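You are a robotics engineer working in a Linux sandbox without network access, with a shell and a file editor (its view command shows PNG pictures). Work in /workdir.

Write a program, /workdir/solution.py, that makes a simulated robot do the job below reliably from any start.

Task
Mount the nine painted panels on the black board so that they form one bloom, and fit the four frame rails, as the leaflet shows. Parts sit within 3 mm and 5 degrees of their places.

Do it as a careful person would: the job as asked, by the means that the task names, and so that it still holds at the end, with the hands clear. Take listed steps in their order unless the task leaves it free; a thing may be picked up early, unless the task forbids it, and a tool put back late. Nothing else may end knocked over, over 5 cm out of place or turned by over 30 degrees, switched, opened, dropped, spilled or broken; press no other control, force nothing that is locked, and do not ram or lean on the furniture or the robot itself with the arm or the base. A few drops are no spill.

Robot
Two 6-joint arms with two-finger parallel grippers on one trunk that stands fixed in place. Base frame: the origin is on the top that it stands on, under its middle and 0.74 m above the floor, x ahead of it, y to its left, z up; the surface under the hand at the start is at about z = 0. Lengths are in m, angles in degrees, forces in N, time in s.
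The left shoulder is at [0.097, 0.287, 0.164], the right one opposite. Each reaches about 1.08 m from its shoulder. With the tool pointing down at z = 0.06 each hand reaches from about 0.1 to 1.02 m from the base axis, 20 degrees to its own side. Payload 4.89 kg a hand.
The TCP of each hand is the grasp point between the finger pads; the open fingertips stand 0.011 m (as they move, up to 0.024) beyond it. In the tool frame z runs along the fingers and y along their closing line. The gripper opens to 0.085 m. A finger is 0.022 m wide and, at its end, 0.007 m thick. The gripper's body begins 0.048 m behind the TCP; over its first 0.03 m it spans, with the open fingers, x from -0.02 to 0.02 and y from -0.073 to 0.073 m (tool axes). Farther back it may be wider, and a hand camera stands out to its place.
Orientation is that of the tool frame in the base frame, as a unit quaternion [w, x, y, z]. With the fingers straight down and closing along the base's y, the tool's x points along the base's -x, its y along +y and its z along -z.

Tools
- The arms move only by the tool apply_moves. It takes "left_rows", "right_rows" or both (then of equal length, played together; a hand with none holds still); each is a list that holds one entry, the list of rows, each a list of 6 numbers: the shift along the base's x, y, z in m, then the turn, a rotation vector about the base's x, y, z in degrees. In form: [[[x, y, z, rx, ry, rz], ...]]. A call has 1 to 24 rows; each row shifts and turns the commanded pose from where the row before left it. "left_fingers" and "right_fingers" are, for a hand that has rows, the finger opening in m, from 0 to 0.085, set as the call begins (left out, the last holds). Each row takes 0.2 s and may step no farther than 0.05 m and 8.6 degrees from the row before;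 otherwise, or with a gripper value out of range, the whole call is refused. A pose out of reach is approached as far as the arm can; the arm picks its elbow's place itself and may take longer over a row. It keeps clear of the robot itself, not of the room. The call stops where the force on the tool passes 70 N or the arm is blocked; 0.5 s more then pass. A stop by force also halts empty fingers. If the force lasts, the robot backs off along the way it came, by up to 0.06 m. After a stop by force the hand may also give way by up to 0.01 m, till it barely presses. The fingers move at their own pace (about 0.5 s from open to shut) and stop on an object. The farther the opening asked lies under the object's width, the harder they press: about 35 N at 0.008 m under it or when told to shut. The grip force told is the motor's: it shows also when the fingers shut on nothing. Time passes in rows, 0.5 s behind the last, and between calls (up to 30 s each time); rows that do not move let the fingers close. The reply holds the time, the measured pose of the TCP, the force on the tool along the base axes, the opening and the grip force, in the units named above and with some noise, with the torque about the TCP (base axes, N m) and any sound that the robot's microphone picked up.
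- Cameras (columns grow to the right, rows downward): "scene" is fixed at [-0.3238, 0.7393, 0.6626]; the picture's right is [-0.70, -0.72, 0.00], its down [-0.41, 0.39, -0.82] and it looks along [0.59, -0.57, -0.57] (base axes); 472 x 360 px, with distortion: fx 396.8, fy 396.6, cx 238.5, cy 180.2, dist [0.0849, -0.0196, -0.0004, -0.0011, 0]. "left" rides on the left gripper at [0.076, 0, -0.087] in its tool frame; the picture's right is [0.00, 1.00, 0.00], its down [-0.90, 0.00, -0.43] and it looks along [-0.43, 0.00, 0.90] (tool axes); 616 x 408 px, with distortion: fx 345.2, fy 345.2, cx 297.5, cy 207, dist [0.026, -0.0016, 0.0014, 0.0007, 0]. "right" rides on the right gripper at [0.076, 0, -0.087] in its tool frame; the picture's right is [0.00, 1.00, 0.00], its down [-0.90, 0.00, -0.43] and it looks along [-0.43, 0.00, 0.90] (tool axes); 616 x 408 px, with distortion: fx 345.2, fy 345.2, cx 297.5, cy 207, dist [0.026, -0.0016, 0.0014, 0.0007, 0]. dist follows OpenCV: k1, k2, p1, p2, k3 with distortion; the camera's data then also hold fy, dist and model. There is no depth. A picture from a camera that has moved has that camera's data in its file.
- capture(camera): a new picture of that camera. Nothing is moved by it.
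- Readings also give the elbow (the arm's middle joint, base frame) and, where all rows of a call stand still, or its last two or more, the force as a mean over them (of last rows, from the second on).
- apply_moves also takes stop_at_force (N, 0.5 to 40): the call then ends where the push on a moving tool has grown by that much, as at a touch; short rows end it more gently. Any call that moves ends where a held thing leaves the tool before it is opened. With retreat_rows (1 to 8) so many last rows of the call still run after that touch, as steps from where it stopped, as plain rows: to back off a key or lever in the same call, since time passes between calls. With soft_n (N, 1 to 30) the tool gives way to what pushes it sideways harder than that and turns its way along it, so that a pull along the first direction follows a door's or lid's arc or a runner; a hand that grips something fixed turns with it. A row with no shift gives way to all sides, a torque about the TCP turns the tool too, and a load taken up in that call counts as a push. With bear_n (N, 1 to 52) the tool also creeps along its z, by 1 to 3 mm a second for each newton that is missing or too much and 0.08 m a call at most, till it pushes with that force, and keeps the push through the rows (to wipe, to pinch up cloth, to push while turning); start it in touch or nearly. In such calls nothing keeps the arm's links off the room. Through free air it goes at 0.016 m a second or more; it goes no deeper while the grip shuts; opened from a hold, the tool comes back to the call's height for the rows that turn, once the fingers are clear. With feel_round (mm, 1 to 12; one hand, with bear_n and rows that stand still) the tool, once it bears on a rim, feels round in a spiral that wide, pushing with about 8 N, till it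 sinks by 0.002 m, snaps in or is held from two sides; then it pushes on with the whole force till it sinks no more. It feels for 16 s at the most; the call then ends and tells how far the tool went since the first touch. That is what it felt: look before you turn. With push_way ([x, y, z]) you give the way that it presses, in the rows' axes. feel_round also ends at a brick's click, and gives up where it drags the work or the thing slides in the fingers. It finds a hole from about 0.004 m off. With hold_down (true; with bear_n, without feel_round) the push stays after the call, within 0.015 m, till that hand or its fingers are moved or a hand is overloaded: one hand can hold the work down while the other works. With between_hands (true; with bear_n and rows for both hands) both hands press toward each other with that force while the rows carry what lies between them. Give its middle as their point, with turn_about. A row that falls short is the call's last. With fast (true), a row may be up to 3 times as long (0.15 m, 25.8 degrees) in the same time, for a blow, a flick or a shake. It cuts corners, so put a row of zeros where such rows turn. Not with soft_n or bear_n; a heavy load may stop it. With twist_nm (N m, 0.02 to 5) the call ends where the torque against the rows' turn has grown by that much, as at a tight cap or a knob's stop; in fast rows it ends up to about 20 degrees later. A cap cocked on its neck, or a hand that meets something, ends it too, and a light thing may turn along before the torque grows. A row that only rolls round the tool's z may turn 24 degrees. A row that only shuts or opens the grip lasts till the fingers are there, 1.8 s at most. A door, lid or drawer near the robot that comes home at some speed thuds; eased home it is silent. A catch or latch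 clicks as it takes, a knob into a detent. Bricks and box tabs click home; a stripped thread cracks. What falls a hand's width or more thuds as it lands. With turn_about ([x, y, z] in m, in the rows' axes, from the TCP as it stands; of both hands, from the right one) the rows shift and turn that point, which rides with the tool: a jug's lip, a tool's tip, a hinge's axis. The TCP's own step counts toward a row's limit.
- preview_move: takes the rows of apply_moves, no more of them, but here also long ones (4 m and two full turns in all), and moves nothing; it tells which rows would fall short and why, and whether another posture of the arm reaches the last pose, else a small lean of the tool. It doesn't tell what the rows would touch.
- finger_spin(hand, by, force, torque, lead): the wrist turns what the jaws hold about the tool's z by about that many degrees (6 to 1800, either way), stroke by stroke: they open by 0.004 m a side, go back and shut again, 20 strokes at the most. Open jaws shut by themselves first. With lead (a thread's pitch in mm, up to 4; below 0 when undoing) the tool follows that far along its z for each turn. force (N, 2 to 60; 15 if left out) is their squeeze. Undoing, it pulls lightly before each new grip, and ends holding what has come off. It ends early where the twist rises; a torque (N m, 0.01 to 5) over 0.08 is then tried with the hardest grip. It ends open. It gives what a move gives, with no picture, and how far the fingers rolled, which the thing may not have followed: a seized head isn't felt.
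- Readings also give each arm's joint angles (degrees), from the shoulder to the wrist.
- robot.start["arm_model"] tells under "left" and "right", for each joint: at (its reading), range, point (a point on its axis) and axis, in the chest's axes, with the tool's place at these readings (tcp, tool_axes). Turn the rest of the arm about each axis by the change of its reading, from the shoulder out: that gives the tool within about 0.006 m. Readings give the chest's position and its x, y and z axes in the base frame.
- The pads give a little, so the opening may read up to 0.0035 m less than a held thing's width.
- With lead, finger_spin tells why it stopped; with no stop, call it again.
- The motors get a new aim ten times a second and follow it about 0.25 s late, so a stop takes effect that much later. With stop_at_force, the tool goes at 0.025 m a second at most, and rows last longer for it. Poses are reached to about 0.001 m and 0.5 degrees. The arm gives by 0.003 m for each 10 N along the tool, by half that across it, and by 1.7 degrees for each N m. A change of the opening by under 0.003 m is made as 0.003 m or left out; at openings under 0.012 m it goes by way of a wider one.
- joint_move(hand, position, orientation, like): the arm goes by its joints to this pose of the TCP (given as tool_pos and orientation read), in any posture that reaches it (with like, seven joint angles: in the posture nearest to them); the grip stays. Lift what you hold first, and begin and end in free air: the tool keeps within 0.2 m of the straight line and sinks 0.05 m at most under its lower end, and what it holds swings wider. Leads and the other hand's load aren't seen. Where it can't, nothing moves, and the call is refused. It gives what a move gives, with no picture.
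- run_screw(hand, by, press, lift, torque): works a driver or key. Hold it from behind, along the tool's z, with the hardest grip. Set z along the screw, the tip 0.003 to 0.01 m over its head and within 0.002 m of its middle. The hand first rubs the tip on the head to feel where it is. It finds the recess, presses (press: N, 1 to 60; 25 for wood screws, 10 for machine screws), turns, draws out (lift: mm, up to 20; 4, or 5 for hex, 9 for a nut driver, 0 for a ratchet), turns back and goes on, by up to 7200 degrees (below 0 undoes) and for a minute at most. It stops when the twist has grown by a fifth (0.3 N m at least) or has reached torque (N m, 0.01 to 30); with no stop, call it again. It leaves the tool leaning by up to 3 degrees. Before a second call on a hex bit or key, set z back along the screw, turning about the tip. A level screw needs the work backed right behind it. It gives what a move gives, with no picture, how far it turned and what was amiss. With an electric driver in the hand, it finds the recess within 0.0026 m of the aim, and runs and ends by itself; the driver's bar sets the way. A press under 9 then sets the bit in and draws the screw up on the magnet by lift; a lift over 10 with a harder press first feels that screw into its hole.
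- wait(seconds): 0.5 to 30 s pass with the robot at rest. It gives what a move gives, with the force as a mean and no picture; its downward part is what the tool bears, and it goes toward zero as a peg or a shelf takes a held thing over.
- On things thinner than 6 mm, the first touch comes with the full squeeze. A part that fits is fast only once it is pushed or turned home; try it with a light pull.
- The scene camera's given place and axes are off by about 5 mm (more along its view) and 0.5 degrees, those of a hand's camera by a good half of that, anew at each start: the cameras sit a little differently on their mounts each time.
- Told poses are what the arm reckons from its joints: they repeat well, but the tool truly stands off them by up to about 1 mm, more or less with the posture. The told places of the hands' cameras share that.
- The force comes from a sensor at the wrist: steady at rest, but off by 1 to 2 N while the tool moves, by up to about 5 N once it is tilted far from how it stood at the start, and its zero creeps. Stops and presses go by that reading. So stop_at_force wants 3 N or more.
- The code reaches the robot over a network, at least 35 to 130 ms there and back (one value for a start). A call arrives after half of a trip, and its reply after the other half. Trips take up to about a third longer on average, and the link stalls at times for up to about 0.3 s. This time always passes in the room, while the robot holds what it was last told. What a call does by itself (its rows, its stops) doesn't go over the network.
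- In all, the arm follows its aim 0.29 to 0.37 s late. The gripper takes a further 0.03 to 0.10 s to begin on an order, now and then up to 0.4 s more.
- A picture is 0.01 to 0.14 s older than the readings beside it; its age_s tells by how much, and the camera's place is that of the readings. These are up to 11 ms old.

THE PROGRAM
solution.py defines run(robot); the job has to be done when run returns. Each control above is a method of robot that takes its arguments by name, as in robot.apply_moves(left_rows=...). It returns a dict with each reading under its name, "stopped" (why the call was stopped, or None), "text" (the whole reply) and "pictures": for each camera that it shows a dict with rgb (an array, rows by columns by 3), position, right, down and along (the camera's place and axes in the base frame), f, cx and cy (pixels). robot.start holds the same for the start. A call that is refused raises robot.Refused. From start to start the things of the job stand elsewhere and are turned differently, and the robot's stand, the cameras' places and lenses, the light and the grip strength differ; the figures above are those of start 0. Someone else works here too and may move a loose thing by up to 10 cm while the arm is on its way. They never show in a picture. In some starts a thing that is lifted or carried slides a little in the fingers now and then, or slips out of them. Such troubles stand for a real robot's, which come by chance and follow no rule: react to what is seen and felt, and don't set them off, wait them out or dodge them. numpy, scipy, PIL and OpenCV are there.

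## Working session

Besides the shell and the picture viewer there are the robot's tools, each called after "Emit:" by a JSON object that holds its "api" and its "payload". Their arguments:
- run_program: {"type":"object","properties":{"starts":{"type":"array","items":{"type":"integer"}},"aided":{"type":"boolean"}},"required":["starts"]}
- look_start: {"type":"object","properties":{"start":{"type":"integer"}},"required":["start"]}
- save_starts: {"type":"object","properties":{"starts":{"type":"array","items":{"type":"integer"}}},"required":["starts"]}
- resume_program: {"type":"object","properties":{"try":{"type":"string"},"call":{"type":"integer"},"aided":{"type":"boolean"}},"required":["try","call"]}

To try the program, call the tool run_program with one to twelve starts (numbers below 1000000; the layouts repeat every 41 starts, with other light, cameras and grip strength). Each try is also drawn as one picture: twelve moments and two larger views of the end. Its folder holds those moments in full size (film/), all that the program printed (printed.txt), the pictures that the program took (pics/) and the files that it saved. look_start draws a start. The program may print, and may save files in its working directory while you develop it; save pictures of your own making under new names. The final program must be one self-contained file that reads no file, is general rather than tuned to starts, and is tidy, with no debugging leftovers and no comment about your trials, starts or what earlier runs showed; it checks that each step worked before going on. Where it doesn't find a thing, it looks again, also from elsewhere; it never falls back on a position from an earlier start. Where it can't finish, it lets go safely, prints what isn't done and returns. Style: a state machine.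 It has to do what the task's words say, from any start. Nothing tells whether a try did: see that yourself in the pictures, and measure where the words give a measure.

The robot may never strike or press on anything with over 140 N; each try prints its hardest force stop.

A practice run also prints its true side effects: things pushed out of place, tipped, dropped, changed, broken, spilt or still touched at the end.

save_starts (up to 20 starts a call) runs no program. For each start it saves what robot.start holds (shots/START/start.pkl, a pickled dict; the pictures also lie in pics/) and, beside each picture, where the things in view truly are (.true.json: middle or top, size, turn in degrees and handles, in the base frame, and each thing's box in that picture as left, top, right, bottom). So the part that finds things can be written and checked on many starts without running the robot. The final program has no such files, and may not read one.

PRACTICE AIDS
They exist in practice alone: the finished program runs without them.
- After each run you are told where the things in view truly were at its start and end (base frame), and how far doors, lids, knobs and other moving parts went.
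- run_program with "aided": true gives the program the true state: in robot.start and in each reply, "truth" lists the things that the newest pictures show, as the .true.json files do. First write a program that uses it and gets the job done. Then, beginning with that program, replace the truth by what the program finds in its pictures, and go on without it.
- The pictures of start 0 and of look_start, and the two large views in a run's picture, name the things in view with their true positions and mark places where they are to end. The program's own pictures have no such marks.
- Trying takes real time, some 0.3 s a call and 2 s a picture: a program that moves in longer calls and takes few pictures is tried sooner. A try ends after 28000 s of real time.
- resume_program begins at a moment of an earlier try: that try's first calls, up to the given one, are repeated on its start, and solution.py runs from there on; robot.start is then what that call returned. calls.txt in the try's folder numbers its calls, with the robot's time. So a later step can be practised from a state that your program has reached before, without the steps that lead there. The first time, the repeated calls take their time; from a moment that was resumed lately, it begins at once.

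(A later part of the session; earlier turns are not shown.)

```bash
cd /workdir && cat src/c_vision.py
```

```text
# ---------------------------------------------------------------- vision

def sample(image, pixels):
    """Image values at pixel positions of any shape; zero outside."""
    flat = np.asarray(pixels, np.float32).reshape(-1, 2)
    padded = np.pad(flat, ((0, -len(flat) % 1024 if len(flat) else 1024), (0, 0))).reshape(-1, 1024, 2)
    values = cv2.remap(image, padded, None, cv2.INTER_LINEAR)
    return values.reshape((-1,) + image.shape[2:])[:len(flat)].reshape(pixels.shape[:-1] + image.shape[2:])


def colour_features(rgb):
    """Log brightness and two axes of chromaticity, scaled so that one is a clear difference."""
    rgb = np.asarray(rgb, np.float32)
    red, green, blue = np.moveaxis(rgb, -1, 0)
    total = red + green + blue + 45
    return np.stack([np.log(total) / 0.3, (red - green) / total / 0.07,
                     (red + green - 2 * blue) / total / 0.13], -1).astype(np.float32)


def finger_solids(opening):
    """Pads and links of the fingers in the tool frame, as the hand camera sees them."""
    tip, inner = tip_reach(opening), opening / 2
    solids = []
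    for side in (-1, 1):
        slab = lambda x, ys, z: grid((-x, x), side * np.array(ys), (z,))
        solids += [Solid.around(np.vstack([slab(0.011, (inner, inner + 0.007), z) for z in (tip, tip - 0.0375)])),
                   Solid.around(np.vstack([slab(0.008, (inner + 0.007, inner + 0.0135), tip - 0.006),
                                           slab(0.008, (inner, inner + 0.016), tip - 0.04)])),
                   Solid.around(np.vstack([slab(0.015, (inner, inner + 0.014), tip - 0.037),
                                           slab(0.015, (inner + 0.02, inner + 0.034), tip - 0.044),
                                           slab(0.02, (0.008 + inner / 4, 0.07), -0.055)]))]
    return solids


class View:
    """One picture of a hand camera, undistorted, with the layers that the fitting reads."""

    def __init__(self, picture, arm, links=np.zeros((0, 2, 3)), link_radii=np.zeros(0)):
        self.arm = arm
        self.links, self.link_radii = links, link_radii
        self.tool, self.opening = arm.pose, arm.opening
        self.lens = np.array([[picture["f"], 0, picture["cx"]], [0, picture["fy"], picture["cy"]], [0, 0, 1]])
        raw = np.asarray(picture["rgb"], np.float32)
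        maps = cv2.initUndistortRectifyMap(self.lens, np.array(picture["dist"], float), None, self.lens,
                                           raw.shape[1::-1], cv2.CV_32FC1)
        self.rgb = cv2.remap(raw, *maps, cv2.INTER_CUBIC, borderMode=cv2.BORDER_REPLICATE).clip(0, 255)
        self.balance = np.ones(3, np.float32)
        self.clear = self.finger_mask()
        self.layers = {}

    @property
    def frame(self):
        return self.tool @ self.arm.mount

    def project(self, points, frames=np.eye(4)):
        """Pixels of points that are given in one frame, or in each of a stack of frames."""
        matrices = (self.lens @ (inverse(self.frame) @ frames)[..., :3, :]).astype(np.float32)
        rays = np.float32(points) @ np.swapaxes(matrices[..., :3], -1, -2) + matrices[..., None, :, 3]
        return rays[..., :2] / np.maximum(rays[..., 2:], 1e-3)

    def finger_mask(self):
        """One where the picture shows the scene, zero on the fingers and the border."""
        mask = np.zeros(self.rgb.shape[:2], np.float32)
        mask[3:-3, 3:-3] = 1
        for solid in finger_solids(self.opening):
            outline = cv2.convexHull(self.project(solid.corners, self.tool)).round().astype(np.int32)
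            cv2.fillConvexPoly(mask, outline, 0)
            cv2.polylines(mask, [outline], True, 0, 7 if self.arm.board is not None else 25)
        return mask

    def cover(self, solid):
        """Lets what shows of this solid count next to nothing, since parts may lie under it."""
        if apply(inverse(self.frame), solid.corners)[:, 2].min() > 0.02:
            outline = cv2.convexHull(self.project(solid.corners)).round().astype(np.int32)
            self.clear = np.minimum(self.clear, cv2.fillConvexPoly(np.ones_like(self.clear), outline, 0.02))

    def table_colour(self):
        """Median colour of the bare table, or None where too little of it shows."""
        pixels = cv2.blur(self.rgb, (5, 5))[self.clear > 0][::7]
        features, table = colour_features(pixels), colour_features(TABLE_RGB)
        chosen = (norm(features[:, 1:] - table[1:]) < 1.0) & (np.abs(features[:, 0] - table[0]) < 2.0)
        if chosen.mean() < 0.15:
            return None
        middle = np.median(features[chosen], 0)
        return np.median(pixels[chosen & (norm((features - middle) * [0.5, 2, 2]) < 1)], 0)

    def layer(self, kind, blur):
        """Colour features, or strength and doubled direction of edges, blurred by about so many pixels."""
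        level = int(np.clip(round(2 * np.log2(max(blur, 0.1))), -1, 8))
        if (kind, level) not in self.layers:
            sigma = 2 ** (level / 2)
            rgb = self.rgb * self.balance
            if kind == "colour":
                result = colour_features(cv2.GaussianBlur(rgb, (0, 0), sigma))
            else:
                soft = np.sqrt(cv2.GaussianBlur(rgb, (0, 0), 0.8) + 10)
                dx, dy = (cv2.Sobel(soft, cv2.CV_32F, *order) / 8 for order in ((1, 0), (0, 1)))
                xx, yy, xy = dot(dx, dx), dot(dy, dy), dot(dx, dy)
                result = np.dstack([xx - yy, 2 * xy]) / (xx + yy + 0.25 ** 2)[..., None]
                result = cv2.GaussianBlur(result, (0, 0), sigma) * np.float32(np.hypot(1, sigma / 1.3))
            self.layers[kind, level] = result
        return self.layers[kind, level]

    def pixels_per_metre(self, point):
        return self.lens[0, 0] / norm(point - self.frame[:3, 3])

    def sees(self, points, solids=()):
        """Which points, given in the base frame, lie in the picture and are not hidden."""
        eye = self.frame[:3, 3]
        seen = sample(self.clear, self.project(points)) > 0.99
        seen[seen] = in_sight(np.broadcast_to(eye, points[seen].shape), points[seen], self.links, self.link_radii)
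        for solid in solids:
            seen[seen] = ~solid.hides(points[seen], eye)
        return seen


def in_sight(eyes, points, links, radii):
    """Which lines of sight pass all the robot's links."""
    return (segment_distances(np.stack([eyes, points], 1), links) > radii).all(1)


def eyes_in(view, frames):
    """The camera's place in each of a stack of frames."""
    return np.einsum("nji,nj->ni", frames[:, :3, :3], view.frame[:3, 3] - frames[:, :3, 3])


def facing(eyes, points, normals):
    return eyes @ normals.T > dot(points, normals)


def edge_weights(model, eyes):
    first, second = (facing(eyes, model.edge_points, model.edge_normals[:, i]) for i in (0, 1))
    return (first ^ second) + model.crease_weight * (first & second)


def unhidden(view, model, frame, others):
    """Which skin points and edge points no solid hides, be it the model's own or another."""
    solids = [solid.at(frame) for solid in model.solids] + list(others)
    eye = view.frame[:3, 3]
    result = []
    for points in (apply(frame, model.skin_points), apply(frame, model.edge_points)):
        hidden = [solid.hides(points, eye) for solid in solids]
        result.append(np.flatnonzero(~np.any(hidden, 0)))
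    return result


def colour_match(view, model, frames, blur, chosen):
    """For each pose: likeness of the colours, correlation of the pattern, and the share in view."""
    points = model.skin_points[chosen]
    pixels = view.project(points, frames)
    weights = sample(view.clear, pixels) * facing(eyes_in(view, frames), points, model.skin_normals[chosen])
    shown = (weights > 0.01).mean(1)
    weights = (weights / (weights.sum(1, keepdims=True) + 1e-6))[..., None].astype(np.float32)
    scale = view.pixels_per_metre(frames[:, :3, 3].mean(0))
    seen = sample(view.layer("colour", blur * scale), pixels)
    wanted = model.skin_colours[np.abs(PAINT_BLURS - np.hypot(blur, 1 / scale)).argmin(), chosen]
    misfit = seen - wanted
    mean = lambda shares, values: (np.swapaxes(shares, 1, 2) @ values) / (shares.sum(1, keepdims=True) + 1e-6)
    allowed = np.float32([2.0, 0.3, 0.3]) + np.float32([0, 0.12, 0.12]) * np.abs(wanted.mean(0))
    misfit -= np.clip(mean(weights / (1 + np.maximum(misfit[..., :1], 0) ** 2), misfit), -allowed, allowed)
    glint = np.clip(misfit[..., :1] - 0.5, 0, 1) * (dot(misfit[..., 1:], wanted[:, 1:]) < 0)[..., None]
    closeness = 1 / (1 + dot(misfit, misfit) / model.mottle ** 2)[..., None]
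    likeness = mean(weights * (1 - 0.7 * glint), closeness)[:, 0, 0]
    if not model.patterned:
        return likeness, likeness, shown
    trust = weights * np.sqrt(closeness) * (1 - 0.95 * glint)
    seen, wanted = seen - mean(trust, seen), wanted - mean(trust, wanted)
    products = [dot(trust[..., 0], dot(a, b)) for a, b in ((seen, wanted), (seen, seen), (wanted, wanted))]
    return likeness, products[0] / np.sqrt((products[1] + 0.01) * (products[2] + 0.01)), shown


def edge_match(view, model, frames, blur, chosen):
    """For each pose: how well edges in the picture run along the model's, from -1 to about 1."""
    points = model.edge_points[chosen]
    pixels = view.project(points, frames)
    ways = unit(view.project(points + 0.002 * model.edge_ways[chosen], frames) - pixels)
    weights = sample(view.clear, pixels) * edge_weights(model, eyes_in(view, frames))[:, chosen]
    seen = sample(view.layer("edge", blur * view.pixels_per_metre(frames[:, :3, 3].mean(0))), pixels)
    agreement = seen[..., 0] * (ways[..., 1] ** 2 - ways[..., 0] ** 2) - seen[..., 1] * 2 * ways[..., 0] * ways[..., 1]
    return dot(weights, np.minimum(agreement, 1)) / (weights.sum(1) + 2)


def match(view, model, frames, blur, chosen, least_shown=0.6):
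    """Score, up to about one, of each pose of the model in the picture."""
    likeness, pattern, shown = colour_match(view, model, frames, blur, chosen[0])
    edges = edge_match(view, model, frames, blur, chosen[1])
    return (0.35 * likeness + 0.3 * pattern + 0.35 * edges) * np.minimum(1, shown / least_shown)


def thinned(indices, count):
    return np.random.default_rng(0).permutation(indices)[:count]


def nudged(frame, steps):
    """The pose moved by steps of (shift, turn), in its own axes."""
    return frame @ pose(steps[..., :3], steps[..., 3:])


def refine(view, model, frame, leeway, others=(), least_shown=0.6, blurs=(0.003, 0.0016, 0.0008), tries=100):
    """Best pose near a guess, by sampling ever closer round it; leeway is per axis of the model."""
    random = np.random.default_rng(0)
    leeway = np.array(leeway, float)
    middle, scatter = np.zeros(6), np.diag(leeway ** 2)
    for blur in blurs:
        chosen = [thinned(indices, 140) for indices in unhidden(view, model, nudged(frame, middle), others)]
        if min(map(len, chosen)) < 8:
            return frame, 0.0
        scatter += np.diag(np.minimum(leeway, blur * np.r_[1, 1, 1, np.full(3, 50 / norm(model.half))]) ** 2) / 4
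        for _ in range(4):
            steps = random.multivariate_normal(middle, scatter, tries, method="eigh")
            steps[0] = middle
            scores = match(view, model, nudged(frame, steps), blur, chosen, least_shown)
            order = np.argsort(0.004 * dot(steps, steps / (leeway ** 2 + 1e-12)) - scores)[:tries // 6]
            offsets = steps[order] - middle
            scatter = 0.25 * scatter + 0.75 * offsets.T @ offsets / len(order)
            middle = steps[order[:tries // 10]].mean(0)
    frame = nudged(frame, middle)
    return frame, float(match(view, model, frame[None], blurs[-1], chosen, least_shown)[0])


def measure_edges(view, model, frame, reach, others=()):
    """Edges in the picture within reach (pixels) of the model's: model points, pixels, normals, weights."""
    chosen = unhidden(view, model, frame, others)[1]
    weights = edge_weights(model, eyes_in(view, frame[None]))[0, chosen]
    points = model.edge_points[chosen]
    pixels = view.project(points, frame)
    ways = unit(view.project(points + 0.002 * model.edge_ways[chosen], frame) - pixels)
    normals = ways[:, ::-1] * [1, -1]
    offsets = np.arange(-reach - 1, reach + 1.01, 0.25)
    spots = (pixels[:, None, None] + offsets[:, None, None] * normals[:, None, None]
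             + np.arange(-2, 3)[:, None] * ways[:, None, None])
    profiles = sample(view.rgb, spots).mean(2)
    slopes = norm(profiles[:, 6:] - profiles[:, :-6])
    offsets = offsets[3:-3]
    best = (slopes * np.exp(-0.5 * (offsets / reach) ** 2))[:, 1:-1].argmax(1) + 1
    near = np.abs(np.arange(len(offsets)) - best[:, None]) <= 5
    strength = (slopes * near).max(1)
    peak = np.maximum(slopes - 0.6 * strength[:, None], 0) * near + 1e-9
    found = peak @ offsets / peak.sum(1)
    good = (weights > 0) & (strength > 7) & (np.abs(found) < reach - 0.4)
    good &= sample(view.clear, spots[:, ::4, 2]).min(1) > 0.99
    weights = weights * np.minimum(1, strength / 30)
    return points[good], (pixels + found[:, None] * normals)[good], normals[good], weights[good]


def edge_misfit(view, camera, frame, edges):
    """Weighted distances, in pixels, from the model's edges to the measured ones."""
    points, pixels, normals, weights = edges
    rays = apply(inverse(camera) @ frame, points) @ view.lens.T
    return weights * dot(rays[:, :2] / rays[:, 2:] - pixels, normals)


def solve_robustly(misfit, leeway):
    """Parameters that minimise a misfit in pixels with outliers, each held loosely to zero."""
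    def terms(values):
        errors = misfit(values * leeway)
        return np.r_[np.sign(errors) * np.sqrt(np.log1p((errors / 0.5) ** 2)), values]
    return least_squares(terms, np.zeros(len(leeway)), method="lm", max_nfev=25 * len(leeway)).x * leeway


def polish(view, model, frame, leeway, others=()):
    """The pose made exact on the edges of the picture."""
    steps = np.zeros(6)
    for reach in (3.0, 2.0):
        edges = measure_edges(view, model, nudged(frame, steps), reach, others)
        steps = solve_robustly(lambda s: edge_misfit(view, view.frame, nudged(frame, s), edges), np.array(leeway))
    return nudged(frame, steps)


def search(view, model, places, turns=None, keep=3, least_shown=0.6):
    """Likely upright poses of the model, best first, with its origin at any of the places."""
    if turns is None:
        turns = np.arange(0, model.turn_range, model.turn_step)
    everything = np.arange(len(model.skin_points)), np.arange(len(model.edge_points))
    turned = pose(turn=turns[:, None] * UP)
    frames = np.tile(turned, (len(places), 1, 1))
    frames[:, :3, 3] = np.repeat(places, len(turns), 0)
    if not len(frames):
        return []
    likeness, _, shown = colour_match(view, model, frames, 0.003, thinned(everything[0], 14))
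    frames = frames[np.argsort(-likeness * np.minimum(1, shown / least_shown))[:2500]]
    scores = match(view, model, frames, 0.003, [thinned(indices, 70) for indices in everything], least_shown)
    return best_apart(model, frames, scores, keep, 0.6 * model.half[:2].min() + 0.008)


def best_apart(model, frames, scores, keep, apart):
    """So many of the best poses, no two of them alike."""
    corners, found = np.diag(model.half * [1, 1, 0]), []
    while len(found) < keep and scores.max() > 0.3:
        found.append(frames[scores.argmax()])
        scores = np.where(norm(apply(frames, corners) - apply(found[-1], corners)).max(1) < apart, 0, scores)
    return found


def slide_along(view, model, frame, others, least_shown):
    """The pose of a long thing, shifted along its length to where its ends fit best."""
    steps = np.outer(np.arange(-0.06, 0.06, 0.0015), np.eye(6)[0])
    chosen = unhidden(view, model, frame, others)
    if min(map(len, chosen)) < 8:
        return frame
    return nudged(frame, steps[match(view, model, nudged(frame, steps), 0.0012, chosen, least_shown).argmax()])


def with_ends(view, model, frame, score, others, telling=min):
    """The score of a long thing's fit, as far as its ends bear it out; an end that is hidden doesn't count."""
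    chosen, axis = unhidden(view, model, frame, others)[1], model.half[:2].argmax()
    nearby = nudged(frame, np.outer(np.linspace(-0.002, 0.002, 9), np.eye(6)[axis]))
    scores = []
    for side in (-1, 1):
        at_end = side * model.edge_points[:, axis] > model.half[axis] - 1.3 * RAIL_LAP
        end = chosen[at_end[chosen]]
        if len(end) > at_end.sum() / 4:
            in_picture = view.sees(apply(frame, model.edge_points[end])).mean() > 0.9
            scores.append(in_picture * edge_match(view, model, nearby, 0.0008, end).max())
    return min(score, (score + telling(scores, default=0.0) + 0.1) / 2)


def laid_flat(view, model, frame):
    """The pose flat on the table that looks most like this one in the picture."""
    eye, top = view.frame[:3, 3], apply(frame, model.half * UP)[0]
    x, y, _ = eye + (top - eye) * (eye[2] - 2 * model.half[2]) / (eye[2] - top[2])
    return flat_pose(x, y, model.half[2], yaw_of(frame))


def edge_evidence(view, model, frame):
    """Length, in pixels, of the model's edges that the picture bears out, less a share of those it doesn't."""
    shown = unhidden(view, model, frame, ())[1]
    shown = shown[sample(view.clear, view.project(model.edge_points[shown], frame)) > 0.99]
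    spans = lambda points: edge_spans(view, model, frame, points)
    points, pixels, _, weights = measure_edges(view, model, frame, 2.5)
    hits = np.minimum(1, 2 * weights) * np.exp(-(norm(pixels - view.project(points, frame)) / 1.2) ** 2)
    expected = edge_weights(model, eyes_in(view, frame[None]))[0, shown] ** 2
    return hits @ spans(points) - 0.35 * expected @ spans(model.edge_points[shown])


def edge_spans(view, model, frame, points):
    """The length in the picture for which each of these edge points stands."""
    distances = norm(points[:, None] - model.edge_points)
    ways = model.edge_ways[distances.argmin(1)]
    steps = np.where((distances > 1e-6) & (np.abs(ways @ model.edge_ways.T) > 0.8), distances, 1).min(1)
    return norm(view.project(points + np.minimum(steps, 0.006)[:, None] * ways, frame) - view.project(points, frame))


def find_in_hand(view, model, first, last):
    """A held part's pose in the tool frame, and its score. It may have slid and swung between the pads."""
    view = copy.copy(view)
    view.clear = np.pad(np.ones_like(view.clear[3:-3, 3:-3]), 3)        # the fingers hide nothing between them
    closing = np.abs(first[1, :3]).round()
    leeway = lambda slide, swing: np.r_[np.where(closing, 0.001, slide), np.where(closing, swing, 0.5)]
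    ahead, down, swing = grid(np.arange(-0.024, 0.025, 0.003), np.arange(-0.003, 0.013, 0.003), range(-36, 37, 4)).T
    pads = np.array([0, 0, tip_reach(view.opening) - 0.008])
    frames = view.tool @ pose(np.c_[ahead, 0 * ahead, down] + pads, np.outer(swing, (0, 1, 0))) @ pose(-pads) @ first
    ends = grid((-model.half[0], model.half[0]), (0,), model.half[2:])
    frames = frames[sample(view.clear, view.project(ends, frames)).max(1) > 0]
    chosen = [thinned(np.arange(len(points)), 140) for points in (model.skin_points, model.edge_points)]
    guesses = []
    if len(frames):
        guesses += best_apart(model, frames, match(view, model, frames, 0.0016, chosen, 0.35), 3, 0.008)
        guesses += best_apart(model, frames, edge_match(view, model, frames, 0.0012, chosen[1]), 4, 0.006)

    def fit(guess, room, bonus):
        frame, score = refine(view, model, guess, room, least_shown=0.35, blurs=(0.0012, 0.0006))
        frame = polish(view, model, frame, room / 2)
        return edge_evidence(view, model, frame) + 300 * score + bonus, frame, score

    fits = [fit(view.tool @ last, leeway(0.0012, 1.5), 60), fit(view.tool @ last, leeway(0.004, 4), 30)]
    fits += [fit(guess, leeway(0.002, 3), 0) for guess in guesses]
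    _, frame, score = max(fits, key=lambda each: each[0])
    return inverse(view.tool) @ frame, score
```

```bash
cd /workdir && cat src/d_arm.py src/e_scene.py
```

```text
# ---------------------------------------------------------------- the arms

POINTING_DOWN = pose(turn=(0, 180, 0))
CAMERA_MOUNT = pose((0.076, 0, -0.087)) @ pose(turn=(0, -25.5, 0)) @ pose(turn=(0, 0, 90))
MAX_OPENING = 0.085
UPPER_ARM, FOREARM, WRIST_LINK, TOOL_LENGTH, SIDE_OFFSET = 0.425, 0.392, 0.1, 0.242, 0.134
JOINT_LOW = np.array([-165, -90, 12, -60, 15, -170])
JOINT_HIGH = np.array([165, 107, 161, 265, 165, 170])
# Capsules: base, shoulder, upper arm, elbow, forearm, two wrist links, gripper, knuckles, camera, fingers.
LINK_RADII = np.array([0.095, 0.09, 0.047, 0.064, 0.052, 0.044, 0.07, 0.044, 0.022, 0.016, 0.014])
FIRST_HAND_LINK = 5
ARMS_APART = 0.02                   # what the robot keeps between its arms
PATH_STEP, PATH_TURN = 0.01, 1.85   # between the poses of a planned path; a row covers up to four
POST = np.array([[[0, 0, 0], [0, 0, 0.07]], [[-0.07, 0, 0.09], [0.04, 0, 0.09]], [[0, 0, 0.1], [-0.19, 0, 0.7]]])
POST_RADII = np.array([0.045, 0.02, 0.03])
POST_SOLID = Solid.around(np.vstack([circle(0.057, z, 16) for z in (0, 0.11)]))
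BASE_SOLID = Solid.around(np.vstack([circle(0.109, z, 16) for z in (0.03, 0.2)]))       # what the first joint sweeps


def tip_reach(opening):
    """How far the fingertips stand beyond the TCP; they swing out as they close."""
    return np.sqrt(0.05715 ** 2 - (opening / 2 - 0.0052) ** 2) - 0.0325


def hand_balls(opening):
    """The fingers, knuckles, body and camera as balls in the tool frame: middles and radii."""
    tip, inner = tip_reach(opening), opening / 2
    groups = [(grid((-0.0075, 0, 0.0075), (-inner - 0.0035, inner + 0.0035), (tip - 0.0035, tip - 0.011)), 0.0036),
              (grid((-0.004, 0.004), (-inner - 0.0097, inner + 0.0097), (tip - 0.0098, tip - 0.016)), 0.0038),
              (grid((-0.005, 0.005), (-inner - 0.0075, inner + 0.0075), (tip - 0.022, tip - 0.032)), 0.007),
              (grid((0,), (-inner - 0.012, inner + 0.012), (tip - 0.046,)), 0.014),
              (grid((0,), (-0.035 - inner * 0.45, 0, 0.035 + inner * 0.45), (-0.05, -0.075)), 0.021),
              (grid((0,), (0,), (-0.1, -0.14, -0.18)), 0.045),
              (grid((-0.05,), (0,), (-0.11,)), 0.025),
              (grid((0.08,), (0,), (-0.095,)), 0.024)]
    return np.vstack([g for g, _ in groups]), np.concatenate([np.full(len(g), r) for g, r in groups])


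class Arm:
    """One arm: its kinematics, its state as last read, and what the calibration found."""

    def __init__(self, name, start):
        self.name = name
        self.side = 1 if name == "left" else -1
        self.shoulder = np.array(start["arm_model"][name]["point"][0]) + start["chest position"]
        self.base = BASE_SOLID.at(pose(self.shoulder * [1, 1, 0]))
        self.read(start)
        self.mount = inverse(self.pose) @ camera_pose(start["pictures"][name])      # refined by calibration
        self.board = None               # the board's pose as this arm measures it
        self.balance = np.ones(3)       # the camera's white balance

    def read(self, reply):
        self.pose = pose(reply[self.name + "_tool_pos"])
        self.pose[:3, :3] = Rotation.from_quat(np.roll(reply[self.name + "_orientation"], -1)).as_matrix()
        self.opening = reply[self.name + "_width"]
        self.force = np.array(reply[self.name + "_contact_force"])
        self.torque = np.array(reply[self.name + "_ft_torque"])

    def wrist_frame(self, places, fingers):
        """Heading of the arm's plane, its two level axes, and the direction of the wrist link."""
        reach = places - TOOL_LENGTH * fingers - self.shoulder
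        radius = np.maximum(norm(reach[:, :2]), SIDE_OFFSET + 1e-6)
        heading = np.arctan2(reach[:, 1], reach[:, 0]) + self.side * np.arcsin(SIDE_OFFSET / radius)
        outward = np.c_[np.cos(heading), np.sin(heading), np.zeros(len(heading))]
        across = np.cross(UP, outward)
        return heading, outward, across, unit(np.cross(fingers, across))

    def solve(self, tools, opening=MAX_OPENING):
        """Joint angles and link capsules for a stack of tool poses."""
        places, closing, fingers = tools[:, :3, 3], tools[:, :3, 1], tools[:, :3, 2]
        heading, outward, across, link = self.wrist_frame(places, fingers)
        wrist = places - TOOL_LENGTH * fingers
        hinge = wrist - WRIST_LINK * link
        out, up = dot(hinge - self.shoulder, outward), hinge[:, 2] - self.shoulder[2]
        bend = np.arccos(np.clip((out ** 2 + up ** 2 - UPPER_ARM ** 2 - FOREARM ** 2)
                                 / (2 * UPPER_ARM * FOREARM), -1, 1))
        lift = np.arctan2(out, up) - np.arctan2(FOREARM * np.sin(bend), UPPER_ARM + FOREARM * np.cos(bend))
        ahead = -tools[:, :3, 0]
        joints = np.degrees(np.c_[-self.side * heading, lift, bend,
                                  lift + bend + np.arctan2(link[:, 2], dot(link, outward)),
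                                  np.arccos(np.clip(-self.side * dot(fingers, across), -1, 1)),
                                  self.side * np.arctan2(dot(ahead, np.cross(link, fingers)), dot(ahead, link))])
        shoulder = np.broadcast_to(self.shoulder, places.shape)
        elbow = shoulder + UPPER_ARM * (np.sin(lift)[:, None] * outward + np.cos(lift)[:, None] * UP)
        inward = -self.side * across
        knuckles, camera = places - 0.06 * fingers, (tools @ CAMERA_MOUNT)[:, :3, 3]
        ends = [(shoulder * [1, 1, 0], shoulder), (shoulder, shoulder + 0.142 * inward),
                (shoulder + 0.138 * inward, elbow + 0.138 * inward), (elbow, elbow + 0.138 * inward),
                (elbow, hinge - SIDE_OFFSET * inward), (hinge - SIDE_OFFSET * inward, hinge),
                (hinge + 0.008 * link, wrist), (wrist - 0.024 * fingers, places - 0.08 * fingers),
                (knuckles - 0.05 * closing, knuckles + 0.05 * closing), (camera, camera),
                (places - opening / 2 * closing, places + opening / 2 * closing)]
        return joints, np.array(ends).transpose(2, 0, 1, 3)

    def links(self, tool=None):
        return self.solve((self.pose if tool is None else tool)[None])[1][0]

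    def room(self, tools, other_links=None, opening=MAX_OPENING):
        """For each tool pose, the gap to the robot itself; -1 where a joint is out of range."""
        joints, links = self.solve(tools, opening)
        hand = slice(FIRST_HAND_LINK, None)
        pairs = [(hand, links[:, :3], LINK_RADII[:3]), (slice(1, None), POST, POST_RADII)]
        if other_links is not None:
            pairs.append((slice(1, None), other_links, LINK_RADII + ARMS_APART))
        gaps = [(segment_distances(links[:, mine], theirs) - LINK_RADII[mine, None] - radii).min((1, 2))
                for mine, theirs, radii in pairs]
        in_range = ((joints > JOINT_LOW) & (joints < JOINT_HIGH)).all(1)
        return np.where(in_range, np.min(gaps, 0), -1.0)

    def gap_to(self, tools, other_links):
        """For each tool pose, the gap to the other arm."""
        gaps = segment_distances(self.solve(tools)[1], other_links) - LINK_RADII[:, None] - LINK_RADII
        return gaps.min((1, 2))

    def clearance(self, tools, solids, opening, load=None):
        """For each tool pose, the gap from the hand, wrist and load (points in the tool frame) to the solids."""
        middles, radii = hand_balls(opening)
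        if load is not None:
            middles, radii = np.vstack([middles, load]), np.r_[radii, np.zeros(len(load))]
        wrist = self.solve(tools)[1][:, 4:8].reshape(len(tools), -1, 3)
        points = np.concatenate([apply(tools, middles), wrist], 1)
        radii = np.r_[radii, np.full(wrist.shape[1], 0.058)]
        gaps = np.full(len(tools), 1.0)
        low, high = points.min((0, 1)) - 0.1, points.max((0, 1)) + 0.1
        for solid in solids:
            if (solid.corners.max(0) > low).all() and (solid.corners.min(0) < high).all():
                gaps = np.minimum(gaps, (solid.distance(points) - radii).min(1))
        return gaps

    def leg(self, start, end, curved=False):
        """Tool poses along a line, or an arc round the base; the wrist rolls within its range."""
        rolls = self.solve(np.array([start, end]))[0][:, 5]
        offsets = np.array([start[:3, 3], end[:3, 3]]) - self.shoulder
        radii, bearings = norm(offsets[:, :2]), np.arctan2(offsets[:, 1], offsets[:, 0])

        def along(count):
            share = np.linspace(0, 1, count + 1)[:, None]
            blend = lambda a, b: a + share * (b - a)
            places = blend(*offsets)
            if curved:
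                places[:, :2] = blend(*radii) * np.c_[np.cos(blend(*bearings)), np.sin(blend(*bearings))]
            places += self.shoulder
            fingers = unit(blend(start[:3, 2], end[:3, 2]))
            link = self.wrist_frame(places, fingers)[3]
            roll = np.radians(self.side * blend(*rolls))
            back = -(np.cos(roll) * link + np.sin(roll) * np.cross(link, fingers))
            tools = pose(places)
            tools[:, :3, :3] = np.stack([back, np.cross(fingers, back), fingers], -1)
            return tools

        rough = along(12)
        shifts, turns = gap_between(rough[:-1], rough[1:])
        return along(max(1, int(np.ceil(12 * max(shifts.max() / PATH_STEP, turns.max() / PATH_TURN)))))[1:]

    def station(self, bearing, radius, height, roll=0.0):
        """Tool pose that points down at a place given round the arm's base; bearings count outward."""
        bearing = np.radians(self.side * bearing)
        place = self.shoulder * [1, 1, 0] + [radius * np.cos(bearing), radius * np.sin(bearing), height]
        heading = np.degrees(self.wrist_frame(place[None], -UP[None])[0][0])
        return flat_pose(*place, heading + roll) @ POINTING_DOWN


def line(start, end, step=PATH_STEP):
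    """Tool poses along a straight line with the shortest turn."""
    shift, turn = end[:3, 3] - start[:3, 3], turn_between(start, end)
    count = max(1, int(np.ceil(max(norm(shift) / step, norm(turn) / (PATH_TURN + 0.2)))))
    share = np.arange(1, count + 1)[:, None] / count
    tools = pose(turn=share * turn) @ start
    tools[:, :3, 3] = start[:3, 3] + share * shift
    return tools


def rows_along(start, tools):
    before = np.concatenate([start[None], tools[:-1]])
    return np.c_[tools[:, :3, 3] - before[:, :3, 3], turn_between(before, tools)].tolist()


def camera_pose(picture):
    frame = pose(picture["position"])
    frame[:3, :3] = Rotation.from_matrix(np.c_[picture["right"], picture["down"], picture["along"]]).as_matrix()
    return frame


# ---------------------------------------------------------------- what lies where

TABLE = Solid.box((-1, 2), (-2, 2), (-0.1, 0))
TALLEST, LEAFLET_BERTH = LEAFLET_HEIGHT + 0.01, 0.014
TABLE_PLACES = grid(spread(-0.06, 0.8, 0.006), spread(-0.7, 1.15, 0.006), (0,))
PANELS, SHORT_RAILS, LONG_RAILS = range(3)      # the leaflet's steps
BOARD_PLAY = np.array([0.0015, 0.0015, 0, 0, 0, 0.7])
FOUND, STILL_THERE = 0.68, 0.58         # scores of a match


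@dataclass(eq=False)
class Seat:
    """A part's place, in the board frame."""
    name: str
    model: Model
    places: list            # more than one where the part fits either way round
    entry: float            # how far above its seat the part meets its block or pins
    step: int               # of the leaflet
    rank: int = 0           # within a step, seats of a lower rank are best filled first
    outward: np.ndarray = None      # for a rail: the side on which it leaves the other rails most room
    part: "Thing" = None
    tries: int = 0


@dataclass(eq=False)
class Thing:
    model: Model
    frame: np.ndarray = None            # where it was last seen
    missing: bool = True
    detail: float = 0.0                 # pixels a metre in the picture that placed it
    tumbled: bool = False               # it may lie at any height and tilt

    def solids(self):
        return [] if self.frame is None else [solid.at(self.frame) for solid in self.model.solids]

    def points(self, frame=None):
        return apply(self.frame if frame is None else frame, self.model.edge_points)

    def note(self, frame, view):
        self.frame, self.missing, self.detail = frame, False, view.pixels_per_metre(frame[:3, 3])


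def kit_seats():
    """The seats in the leaflet's order. Corners go first and the middle last, to leave room for the fingers."""
    panels, short_rail, long_rail = kit_models()
    seats = []
    for (row, column), model in panels.items():
        place = pose((ROWS[row][0], COLUMNS[column][0], BOARD_TOP + PANEL_HEIGHT / 2))
        seats.append(Seat(model.name, model, [place], BLOCK_TOP - BOARD_TOP, PANELS, (row == 1) + (column == 1)))
    height = BOARD_TOP + RAIL_HEIGHT / 2
    for name, side in (("left", 1), ("right", -1)):
        places = [flat_pose(0, side * PINS[1], height, yaw) for yaw in (0, 180)]
        seats.append(Seat(name + " short rail", short_rail, places, PIN_TOP - BOARD_TOP, SHORT_RAILS, outward=side * Y_AXIS))
    for name, side in (("far", 1), ("near", -1)):
        places = [flat_pose(side * PINS[0], 0, height, yaw) for yaw in (90, -90)]
        seats.append(Seat(name + " long rail", long_rail, places, RAIL_HEIGHT / 2, LONG_RAILS, outward=side * X_AXIS))
    return seats


def leeway_for(model, shift, lift=0.0):
    """Leeway that lets the ends of a model move about as far as its middle."""
    swing = np.degrees(np.array([lift, lift, 0.8 * shift]) / np.r_[model.half[1::-1], norm(model.half[:2])])
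    return np.r_[shift, shift, lift, np.minimum(swing, 12)]


def is_raised(model, frame):
    return frame[2, 3] > model.half[2] + 0.001 or tilt_of(frame) > 0.5


class Scene:
    """The board, the parts and the things in the way, as the pictures have shown them."""

    def __init__(self, arms):
        self.bases = [arm.base for arm in arms] + [POST_SOLID]
        self.seats = kit_seats()
        self.parts = [Thing(seat.model) for seat in self.seats]
        self.board, self.leaflet, self.clock = Thing(board_model()), Thing(leaflet_model()), Thing(clock_model())
        self.held = None

    def loose(self):
        mounted = [seat.part for seat in self.seats]
        return [part for part in self.parts if part not in mounted and part is not self.held]

    def loose_rail_models(self):
        return list(dict.fromkeys(part.model for part in self.loose() if not part.model.patterned))

    def solids(self, *left_out):
        things = [self.board, self.leaflet, self.clock] + self.parts
        return [solid for thing in things if thing not in left_out for solid in thing.solids()]

    def surroundings(self, *left_out):
        """The solids but the leaflet, the table, the robot's bases, and the space that has not been looked at."""
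        if self.leaflet.missing:
            unknown = Solid.box((-1, 2), (-2, 2), (0, TALLEST))
        else:
            unknown = Solid.box((0.2, 1), (-2, -0.46), (0, TALLEST)).at(self.board.frame)
        return self.solids(self.held, self.leaflet, *left_out) + self.bases + [TABLE, unknown]

    def round_leaflet(self, berth):
        return [solid.grown(berth) for solid in self.leaflet.solids()]

    def obstacles(self, *left_out):
        return self.surroundings(*left_out) + self.round_leaflet(LEAFLET_BERTH)

    def set_board(self, frame):
        self.board.frame = frame
        for seat in self.seats:
            if seat.part is not None:
                seat.part.frame = frame @ seat.places[0]

    def place_board(self, view):
        """Measures where the board has slid to in its cleats, on its own edges and those of the parts on it."""
        things = [self.board] + [seat.part for seat in self.seats if seat.part is not None]
        usual, steps = view.arm.board, np.zeros(6)
        for reach in (4.0, 2.0):
            self.set_board(nudged(usual, steps))
            measured = [(inverse(self.board.frame) @ thing.frame,
                         measure_edges(view, thing.model, thing.frame, reach, self.solids(thing)))
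                        for thing in things]
            misfit = lambda s: np.concatenate([edge_misfit(view, view.frame, nudged(usual, s) @ place, edges)
                                               for place, edges in measured])
            steps = solve_robustly(misfit, np.array([0.001, 0.001, 0.0005, 0, 0, 0.3]))
        self.set_board(nudged(usual, np.clip(steps, -BOARD_PLAY, BOARD_PLAY)))

    def observe(self, view):
        """Brings the scene up to date with a picture."""
        if self.board.missing:
            self.find_fixture(view, self.board, self.likely_places(view, self.board.model, 0.004, 150))
        if self.board.missing:
            return
        ahead, aside, _ = (TABLE_PLACES - self.board.frame[:3, 3]).T
        if self.leaflet.missing:
            behind = TABLE_PLACES[(ahead > 0.2) & (np.abs(aside) < 0.3)]
            self.find_fixture(view, self.leaflet, behind[::2], np.arange(-30.0, 31, 3))
        if self.clock.missing:
            beside = TABLE_PLACES[np.abs(aside) > 0.2]
            in_picture = np.abs(view.project(beside) - view.lens[:2, 2]) < view.lens[:2, 2]
            self.find_fixture(view, self.clock, beside[in_picture.all(1)])
        if not self.clock.missing:
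            view.cover(self.clock.solids()[0])
        for part in self.loose():
            if not part.missing:
                self.follow(view, part)
        wanted = [part for part in self.loose() if part.missing]
        self.find_parts(view, wanted)
        rails = [part for part in wanted if not part.model.patterned]
        if not all(rail.missing for rail in rails):
            self.find_parts(view, [rail for rail in rails if rail.missing])

    def likely_places(self, view, model, blur, count, floor=0.0, explained=()):
        """Places for the origin of a model where the picture has the colour of its middle."""
        middle = norm(model.skin_points[:, :2]) < 0.014
        height = model.skin_points[middle, 2].mean()
        rest = 0 if model is self.board.model else model.half[2]
        tops, eye = TABLE_PLACES + (floor + rest + height) * UP, view.frame[:3, 3]
        if floor > 0:
            tops = tops[(np.abs(tops - self.board.frame[:3, 3])[:, :2] < BOARD_HALF + 0.02).all(1)]
        tops = tops[(norm(tops - eye) < 0.65) & view.sees(tops, self.leaflet.solids())]
        for solid in explained:
            tops = tops[~solid.hides(eye + (tops - eye) * eye[2] / (eye[2] - tops[:, 2:]), eye, 0.001)]
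        if not len(tops):
            return tops
        seen = sample(view.layer("colour", blur * view.pixels_per_metre(tops.mean(0))), view.project(tops))
        difference = norm((seen - model.skin_colours[-1, middle].mean(0)) * [0.4, 1, 1])
        return tops[np.argsort(difference)[:count]] - height * UP

    def find_fixture(self, view, thing, places, turns=None):
        """Notes the best fit, if it is good. The leaflet's front edge only places it if a corner shows too."""
        model, others = thing.model, self.solids(thing)
        fits = [refine(view, model, frame, leeway_for(model, 0.005), others)
                for frame in search(view, model, places, turns)]
        frame, score = max(fits, key=lambda fit: fit[1], default=(None, 0))
        if score > FOUND and thing is self.leaflet:
            front = apply(frame, model.edge_points[model.edge_points[:, 2] < 0.001])
            shown = view.sees(front).mean()
            score = score if shown == 1 else with_ends(view, model, frame, score, others, max) * (shown > 0.75)
        if score > FOUND:
            thing.note(frame, view)

    def shown(self, view, part):
        """The share of a part's top that the picture must show."""
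        return view.sees(apply(part.frame, part.model.skin_points), self.solids(part)).mean()

    def follow(self, view, part):
        """Checks that a part is still where it was, and places it better if this picture is closer."""
        detail = view.pixels_per_metre(part.frame[:3, 3])
        if detail < 600 or self.shown(view, part) < 0.65:
            return
        leeway = leeway_for(part.model, 0.003, 0.004 * is_raised(part.model, part.frame))
        frame, score = refine(view, part.model, part.frame, leeway, self.solids(part))
        if score < STILL_THERE:
            part.missing = detail > 0.6 * part.detail
        elif detail > 0.8 * part.detail:
            part.note(frame, view)

    def find_parts(self, view, wanted):
        """Searches the picture for missing parts; the best fit takes a place."""
        others = self.solids(*wanted)
        models = list(dict.fromkeys(part.model for part in wanted))
        if not all(model.patterned for model in models):
            models = [model for model in models if model.patterned] + self.loose_rail_models()
        known = [part for part in self.parts if not part.missing and part is not self.held]
        rails = [solid for part in known if not part.model.patterned for solid in part.solids()]
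        fits = []
        for model in models:
            tumbled = any(part.tumbled for part in wanted if part.model is model)
            guesses = [part.frame for part in wanted if part.model is model and part.frame is not None
                       and self.shown(view, part) > 0.65]
            for floor in (0, BLOCK_TOP, PIN_TOP)[:3 if tumbled else 1]:
                if model.patterned:
                    guesses += search(view, model, self.likely_places(view, model, 0.008, 600, floor), None, 3, 0.85)
                else:
                    places = self.likely_places(view, model, 0.003, 600, floor, rails if floor == 0 else ())
                    guesses += search(view, model, places, None, 8, 0.85)
            fits += [(*self.fit(view, model, frame, others, tumbled), model) for frame in guesses]
        taken = [part.frame for part in known]
        for frame, score, model in sorted(fits, key=lambda fit: -fit[1]):
            if score > FOUND and self.is_vacant(model, frame, taken):
                taken.append(frame)
                kin = [part for part in wanted if part.model is model and part.missing]
                shift = lambda part: 9 if part.frame is None else norm(part.frame[:3, 3] - frame[:3, 3])
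                if kin:
                    min(kin, key=shift).note(frame, view)

    def fit(self, view, model, frame, others, tumbled=False):
        """The best pose near a guess, and its score. A tumbled part is taken to lie flat if it can."""
        leeway = leeway_for(model, 0.004, 0.005 * tumbled)
        if model.patterned:
            frame, score = refine(view, model, frame, leeway, others, least_shown=0.85, tries=100 + 100 * tumbled)
        else:
            frame, _ = refine(view, model, frame, leeway, others, blurs=(0.003, 0.0016))
            frame, score = refine(view, model, slide_along(view, model, frame, others, 0.85), leeway / 2, others, 0.85)
            score = with_ends(view, model, frame, score, others)
        if tumbled and score > 0.45:
            flat = laid_flat(view, model, frame)
            if all(solid.distance(apply(flat, model.edge_points)).min() > -0.002 for solid in others):
                flat, flat_score = self.fit(view, model, flat, others)
                if flat_score > score - 0.04:
                    return flat, flat_score
        return frame, score

    def fit_in_seat(self, view, part, seat_frame):
        """The pose and score of a part that ought to be in its seat; another pose has to fit clearly better."""
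        model, others = part.model, self.solids(part)
        frame, score = refine(view, model, seat_frame, leeway_for(model, 0.001, 0.0004), others)
        if not model.patterned:
            score = with_ends(view, model, frame, score, others)
        loose, loose_score = self.fit(view, model, seat_frame, others, tumbled=True)
        if loose_score > score + 0.03:
            return polish(view, model, loose, leeway_for(model, 0.002, 0.002), others), loose_score
        return polish(view, model, frame, leeway_for(model, 0.001, 0.0005), others), score

    def is_vacant(self, model, frame, taken):
        """Whether a part could lie there: not where another one does, nor inside the board or the leaflet."""
        inner = apply(frame, model.skin_points * [0.8, 0.6, 0])
        if any(solid.distance(inner).min() < 0 for solid in self.board.solids()[:1] + self.leaflet.solids()):
            return False
        return all((np.abs(apply(inverse(frame), other[:3, 3])) > model.half * [1, 1, 1.3]).any() for other in taken)

    def confirm(self, view, part):
        """Places a part exactly, and checks that it is not turned otherwise or, a rail, clearly of the other kind."""
        others = self.solids(part)
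        guesses = [(model, part.frame) for model in self.loose_rail_models()]
        if part.model.patterned:
            guesses = [(part.model, part.frame @ pose(turn=turn * UP)) for turn in (0, 90, 180, 270)]
        fits = [(*self.fit(view, model, frame, others, part.tumbled), model) for model, frame in guesses]
        frame, score, model = max(fits, key=lambda fit: fit[1] + 0.12 * (fit[2] is part.model))
        if score > FOUND and model is not part.model:
            for rail in self.loose():
                rail.missing = rail.missing or rail is part or rail.model is model
            return
        frame = frame if score > FOUND else part.frame
        leeway = leeway_for(part.model, 0.002, 0.003 * is_raised(part.model, frame)) + [0, 0, 0.0002, 0, 0, 0]
        part.frame = polish(view, part.model, frame, leeway, others)
```

```bash
cd /workdir && cat src/f_motion.py
```

```text
# ---------------------------------------------------------------- moving and looking

PARK_BEARINGS = (5, 40, 75, 110)
ROOM, CLEARANCE = 0.004, 0.004          # to the robot itself, and to things, on the way


class Setback(Exception):
    """A step did not go as planned."""


def at_height(frame, height):
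    return shifted(frame, (height - frame[2, 3]) * UP)


def viewpoints(target, distances, slants, yaws):
    """Tool poses from which the hand camera looks at the target, at a slant from straight down."""
    distance, slant, yaw = grid(distances, slants, yaws).T
    tools = pose(turn=yaw[:, None] * UP) @ pose(turn=np.outer(25.5 - slant, (0, 1, 0))) @ POINTING_DOWN
    cameras = tools @ CAMERA_MOUNT
    return shifted(tools, target - distance[:, None] * cameras[:, :3, 2] - cameras[:, :3, 3]), slant


class Hands:
    """Moves the arms clear of each other and of the scene, and takes their pictures."""

    def __init__(self, robot, arms, scene):
        self.robot, self.arms, self.scene = robot, arms, scene
        self.viewed = []                # the tool poses of the pictures since a part was last taken

    def other(self, arm):
        return self.arms[arm is self.arms[0]]

    def parks(self, arm):
        return [arm.station(bearing, 0.29, 0.38) for bearing in PARK_BEARINGS]

    def read(self, reply):
        for arm in self.arms:
            arm.read(reply)

    def play(self, arm, rows, opening=None, **options):
        """Plays rows; tells why they were stopped, if they were."""
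        if opening is not None:
            options[arm.name + "_fingers"] = float(np.clip(opening, 0, MAX_OPENING))
        for first in range(0, len(rows), 24):
            reply = self.robot.apply_moves(**{arm.name + "_rows": [rows[first:first + 24]]}, **options)
            self.read(reply)
            if reply["stopped"]:
                return reply["stopped"]
        return None

    def set_fingers(self, arm, opening):
        self.play(arm, [[0.0] * 6] * 4, opening)

    def rows_for(self, arm, legs, pace):
        """Rows along the legs of a path, with a pause at each corner and a rest at the end."""
        rows, start = [], arm.pose
        for leg in legs:
            leg = np.concatenate([line(a, b, PATH_STEP * 1.1) for a, b in zip([start, *leg], leg)])
            rows += rows_along(start, leg[::-pace][::-1]) + [[0.0] * 6]
            start = leg[-1]
        return rows + [[0.0] * 6]

    def follow(self, arm, legs, opening=None, pace=4):
        """Goes along the legs. An arm that has been leaning on something ends a little off, and goes on."""
        stopped = self.play(arm, self.rows_for(arm, legs, pace), opening)
        shift, turn = gap_between(arm.pose, legs[-1][-1])
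        if not stopped and (shift > 0.0015 or turn > 1) and shift < 0.02 and turn < 6:
            stopped = self.play(arm, self.rows_for(arm, [legs[-1][-1:]], pace))
            shift, turn = gap_between(arm.pose, legs[-1][-1])
        if stopped or shift > 0.004 or turn > 2:
            raise Setback(f"the {arm.name} arm did not get through: {stopped or 'out of reach'}")

    def move_straight(self, arm, target, opening=None):
        self.follow(arm, [line(arm.pose, target)], opening, 3)

    def feel_towards(self, arm, target, force, step=0.004):
        """Goes slowly in a line; tells whether something was met on the way."""
        return self.play(arm, rows_along(arm.pose, line(arm.pose, target, step)), stop_at_force=force) is not None

    def feel_round(self, arm):
        """Leans lightly on a part and feels round till it sinks into its seat."""
        self.play(arm, [[0.0] * 6] * 3, bear_n=8, push_way=[0, 0, -1], feel_round=3)

    def in_reach(self, arm, legs):
        """The robot's own word on whether it can go along these legs."""
        share = 24 // len(legs)
        tools = np.concatenate([leg[::-int(np.ceil(len(leg) / share))][::-1] for leg in legs])
        reply = self.robot.preview_move(**{arm.name + "_rows": [rows_along(arm.pose, tools)]})
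        return "every row is in reach" in reply["text"]

    def routes(self, arm, start, end):
        """Ways of going up or down, across, and up or down again, each as a list of legs."""
        low, high = sorted((start[2, 3], end[2, 3]))
        levels = np.array([0.09, 0.16, 0.24, 0.33, 0.42])
        between, above = levels[(levels > low + 0.02) & (levels < high - 0.02)], levels[levels > high + 0.01]
        bearing = np.mean([np.degrees(np.arctan2(*(tool[:2, 3] - arm.shoulder[:2])[::-1])) for tool in (start, end)])
        roll = arm.solve(np.array([start, end]))[0][:, 5].mean()
        for detour, height in itertools.product((False, True), [high, *between[::-1], *[low][:int(high > low + 0.02)], *above]):
            first, last = at_height(start, height), at_height(end, height)
            stops = [first, *[arm.station(arm.side * bearing, 0.42, height, arm.side * roll)][:detour], last]
            for curved in (False, True):
                across = [arm.leg(a, b, curved) for a, b in zip(stops, stops[1:])]
                yield ([line(start, first)] * int(abs(height - start[2, 3]) > 0.001) + across
                       + [line(last, end)] * int(abs(height - end[2, 3]) > 0.001))

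    def clear_routes(self, arm, start, end, other_tool, opening, load=None):
        """The ways that are clear, or no tighter than their own ends are."""
        links, obstacles = self.other(arm).links(other_tool), self.scene.obstacles()
        ends = np.array([start, end])
        least_room = np.clip(arm.room(ends, links, opening).min() - 0.002, -0.03, ROOM)
        least_clearance = min(CLEARANCE, arm.clearance(ends, obstacles, opening, load).min() - 0.001)
        for legs in self.routes(arm, start, end):
            tools = np.concatenate(legs)
            if (arm.room(tools[::-2], links, opening).min() > least_room
                    and arm.clearance(tools, obstacles, opening, load).min() > least_clearance):
                yield legs

    def route(self, arm, start, end, other_tool, opening):
        return next(self.clear_routes(arm, start, end, other_tool, opening), None)

    def go(self, arm, target, opening=None, load=None):
        """Takes a clear way to a pose, if there is one that the robot can go; tells whether there was."""
        ways = self.clear_routes(arm, arm.pose, target, self.other(arm).pose, max(arm.opening, opening or 0), load)
        for legs in itertools.islice(ways, 5):
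            if self.in_reach(arm, legs):
                self.follow(arm, legs, opening, 4 if load is None else 3)
                return True
        return False

    def parks_for(self, arm, tools, opening):
        """Poses at which the other arm can stay or park, so that this one gets through the tool poses."""
        other = self.other(arm)
        stops = [arm.pose, *tools]
        parks = [other.pose] + self.parks(other)
        gaps = np.array([arm.gap_to(np.array(tools), other.links(park)).min() for park in parks])
        for park in (parks[index] for index in np.argsort(-np.minimum(gaps, 0.035).round(2), kind="stable")):
            if all(self.route(arm, a, b, park, opening) for a, b in zip(stops, stops[1:])):
                if park is other.pose or self.route(other, other.pose, park, arm.pose, other.opening):
                    yield park

    def has_way(self, arm, tools, opening):
        return next(self.parks_for(arm, tools, opening), None) is not None

    def make_way(self, arm, tools, opening):
        other = self.other(arm)
        return any(park is other.pose or self.go(other, park) for park in self.parks_for(arm, tools, opening))

    def travel(self, arm, target, opening=None, load=None):
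        if not self.go(arm, target, opening, load):
            self.make_way(arm, [target], max(arm.opening, opening or 0))
            if not self.go(arm, target, opening, load):
                raise Setback(f"no clear way for the {arm.name} arm")

    def park(self, arm):
        self.travel(arm, self.parks(arm)[0], MAX_OPENING)

    def look(self, arm):
        self.read(self.robot.wait(seconds=0.5))
        links = np.concatenate([arm.links()[:4], self.other(arm).links(), POST])
        radii = 0.8 * np.r_[LINK_RADII[:4], LINK_RADII, POST_RADII]
        view = View(self.robot.capture(camera=arm.name)["pictures"][arm.name], arm, links, radii)
        self.viewed.append(arm.pose)
        table = view.table_colour()
        if table is not None:
            arm.balance = TABLE_RGB / table
        view.balance = np.float32(arm.balance)
        return view

    def free_viewpoints(self, arm, target, distances, slants):
        """Reachable tool poses with a clear sight of the target, and their slants."""
        tools, slants = viewpoints(target, distances, slants, np.arange(-180.0, 180, 30))
        eyes = (tools @ CAMERA_MOUNT)[:, :3, 3]
        sights = np.stack([eyes, np.broadcast_to(target, eyes.shape)], 1)[:, None]
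        free = (segment_distances(sights, arm.solve(tools)[1][:, :4])[:, 0] > LINK_RADII[:4]).all(1)
        free &= (arm.room(tools) > 0.015) & (arm.clearance(tools, self.scene.obstacles(), MAX_OPENING) > 0.02)
        free &= np.max([arm.gap_to(tools, self.other(arm).links(park)) for park in self.parks(self.other(arm))], 0) > 0.03
        for solid in self.scene.leaflet.solids():
            free &= ~solid.hides(eyes, target)
        return tools[free], slants[free]

    def go_and_look(self, options):
        """The picture from the first of the (arm, tool pose) options that can be reached."""
        for arm, tool in options[:8]:
            if self.make_way(arm, [tool], MAX_OPENING) and self.go(arm, tool, MAX_OPENING):
                return self.look(arm)
        return None

    def look_at(self, target, distance, lengthwise=None):
        """A picture of a place, if possible from elsewhere than the last ones. A long thing is seen from its side."""
        options, earlier = [], np.array(self.viewed[-40:]).reshape(-1, 4, 4)
        slants = (0.0, 12.0, 25.5) if lengthwise is None else (25.5, 36.0)
        for arm in self.arms:
            for tool, slant in zip(*self.free_viewpoints(arm, target, distance * np.array([1, 1.2]), slants)):
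                shift, turn = gap_between(arm.pose, tool)
                cost = slant / 25 + shift / 0.5 + turn / 200 + 4 * norm(tool[:3, 3] - target) / distance
                cost += 8 * (arm.board is None)
                if lengthwise is not None:
                    cost += 10 * (1 - abs(tool[:3, 1] @ lengthwise))
                if len(earlier):
                    shifts, turns = gap_between(earlier, tool)
                    cost += 3 * np.exp(-shifts / 0.08 - turns / 90).sum()
                options.append((cost, arm, tool))
        return self.go_and_look([option[1:] for option in sorted(options, key=lambda option: option[0])])

    def calibrate(self, arm):
        """Finds how the hand camera truly sits, and where the board is for this arm, from views of the board."""
        board = self.scene.board
        spots = apply(board.frame, grid((-0.04, 0.04), (-0.05, 0.05), (BOARD_TOP,)))
        found = [self.free_viewpoints(arm, spot, (0.2, 0.27), (10.0, 25.5, 38.0)) for spot in spots]
        tools, slants = (np.concatenate(column) for column in zip(*found))
        measured = []
        for tool in in_touring_order(arm, varied(tools, np.abs(slants - 25.5) / 40, 6)):
            view = self.go_and_look([(arm, tool)])
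            if view is not None:
                others = self.scene.solids(board)
                frame, score = refine(view, board.model, board.frame, leeway_for(board.model, 0.004, 0.001), others)
                if score > STILL_THERE:
                    frame = polish(view, board.model, frame, leeway_for(board.model, 0.002, 0.002), others)
                    measured.append((view, measure_edges(view, board.model, frame, 2.0, others)))
        if len(measured) < 3:
            return []
        misfit = lambda s: np.concatenate([edge_misfit(view, nudged(view.frame, s[:6]), nudged(board.frame, s[6:]), edges)
                                           for view, edges in measured])
        steps = solve_robustly(misfit, np.array([0.003] * 3 + [0.35] * 3 + [0.005, 0.005, 0, 0, 0, 1]))
        arm.mount, arm.board = nudged(arm.mount, steps[:6]), nudged(board.frame, steps[6:])
        self.scene.set_board(arm.board)
        return [view for view, _ in measured]


def varied(tools, costs, count):
    """So many of the poses, cheap and unlike one another in place and turn."""
    traits = np.c_[tools[:, :3, 3] / 0.08, tools[:, :3, 0]]
    chosen, novelty = [], np.full(len(tools), 9.0)
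    for _ in range(min(count, len(tools))):
        chosen.append((novelty - costs).argmax())
        novelty = np.minimum(novelty, norm(traits - traits[chosen[-1]]))
    return tools[chosen]


def in_touring_order(arm, tools):
    return tools[np.argsort(arm.solve(tools)[0][:, 5])] if len(tools) else tools
```

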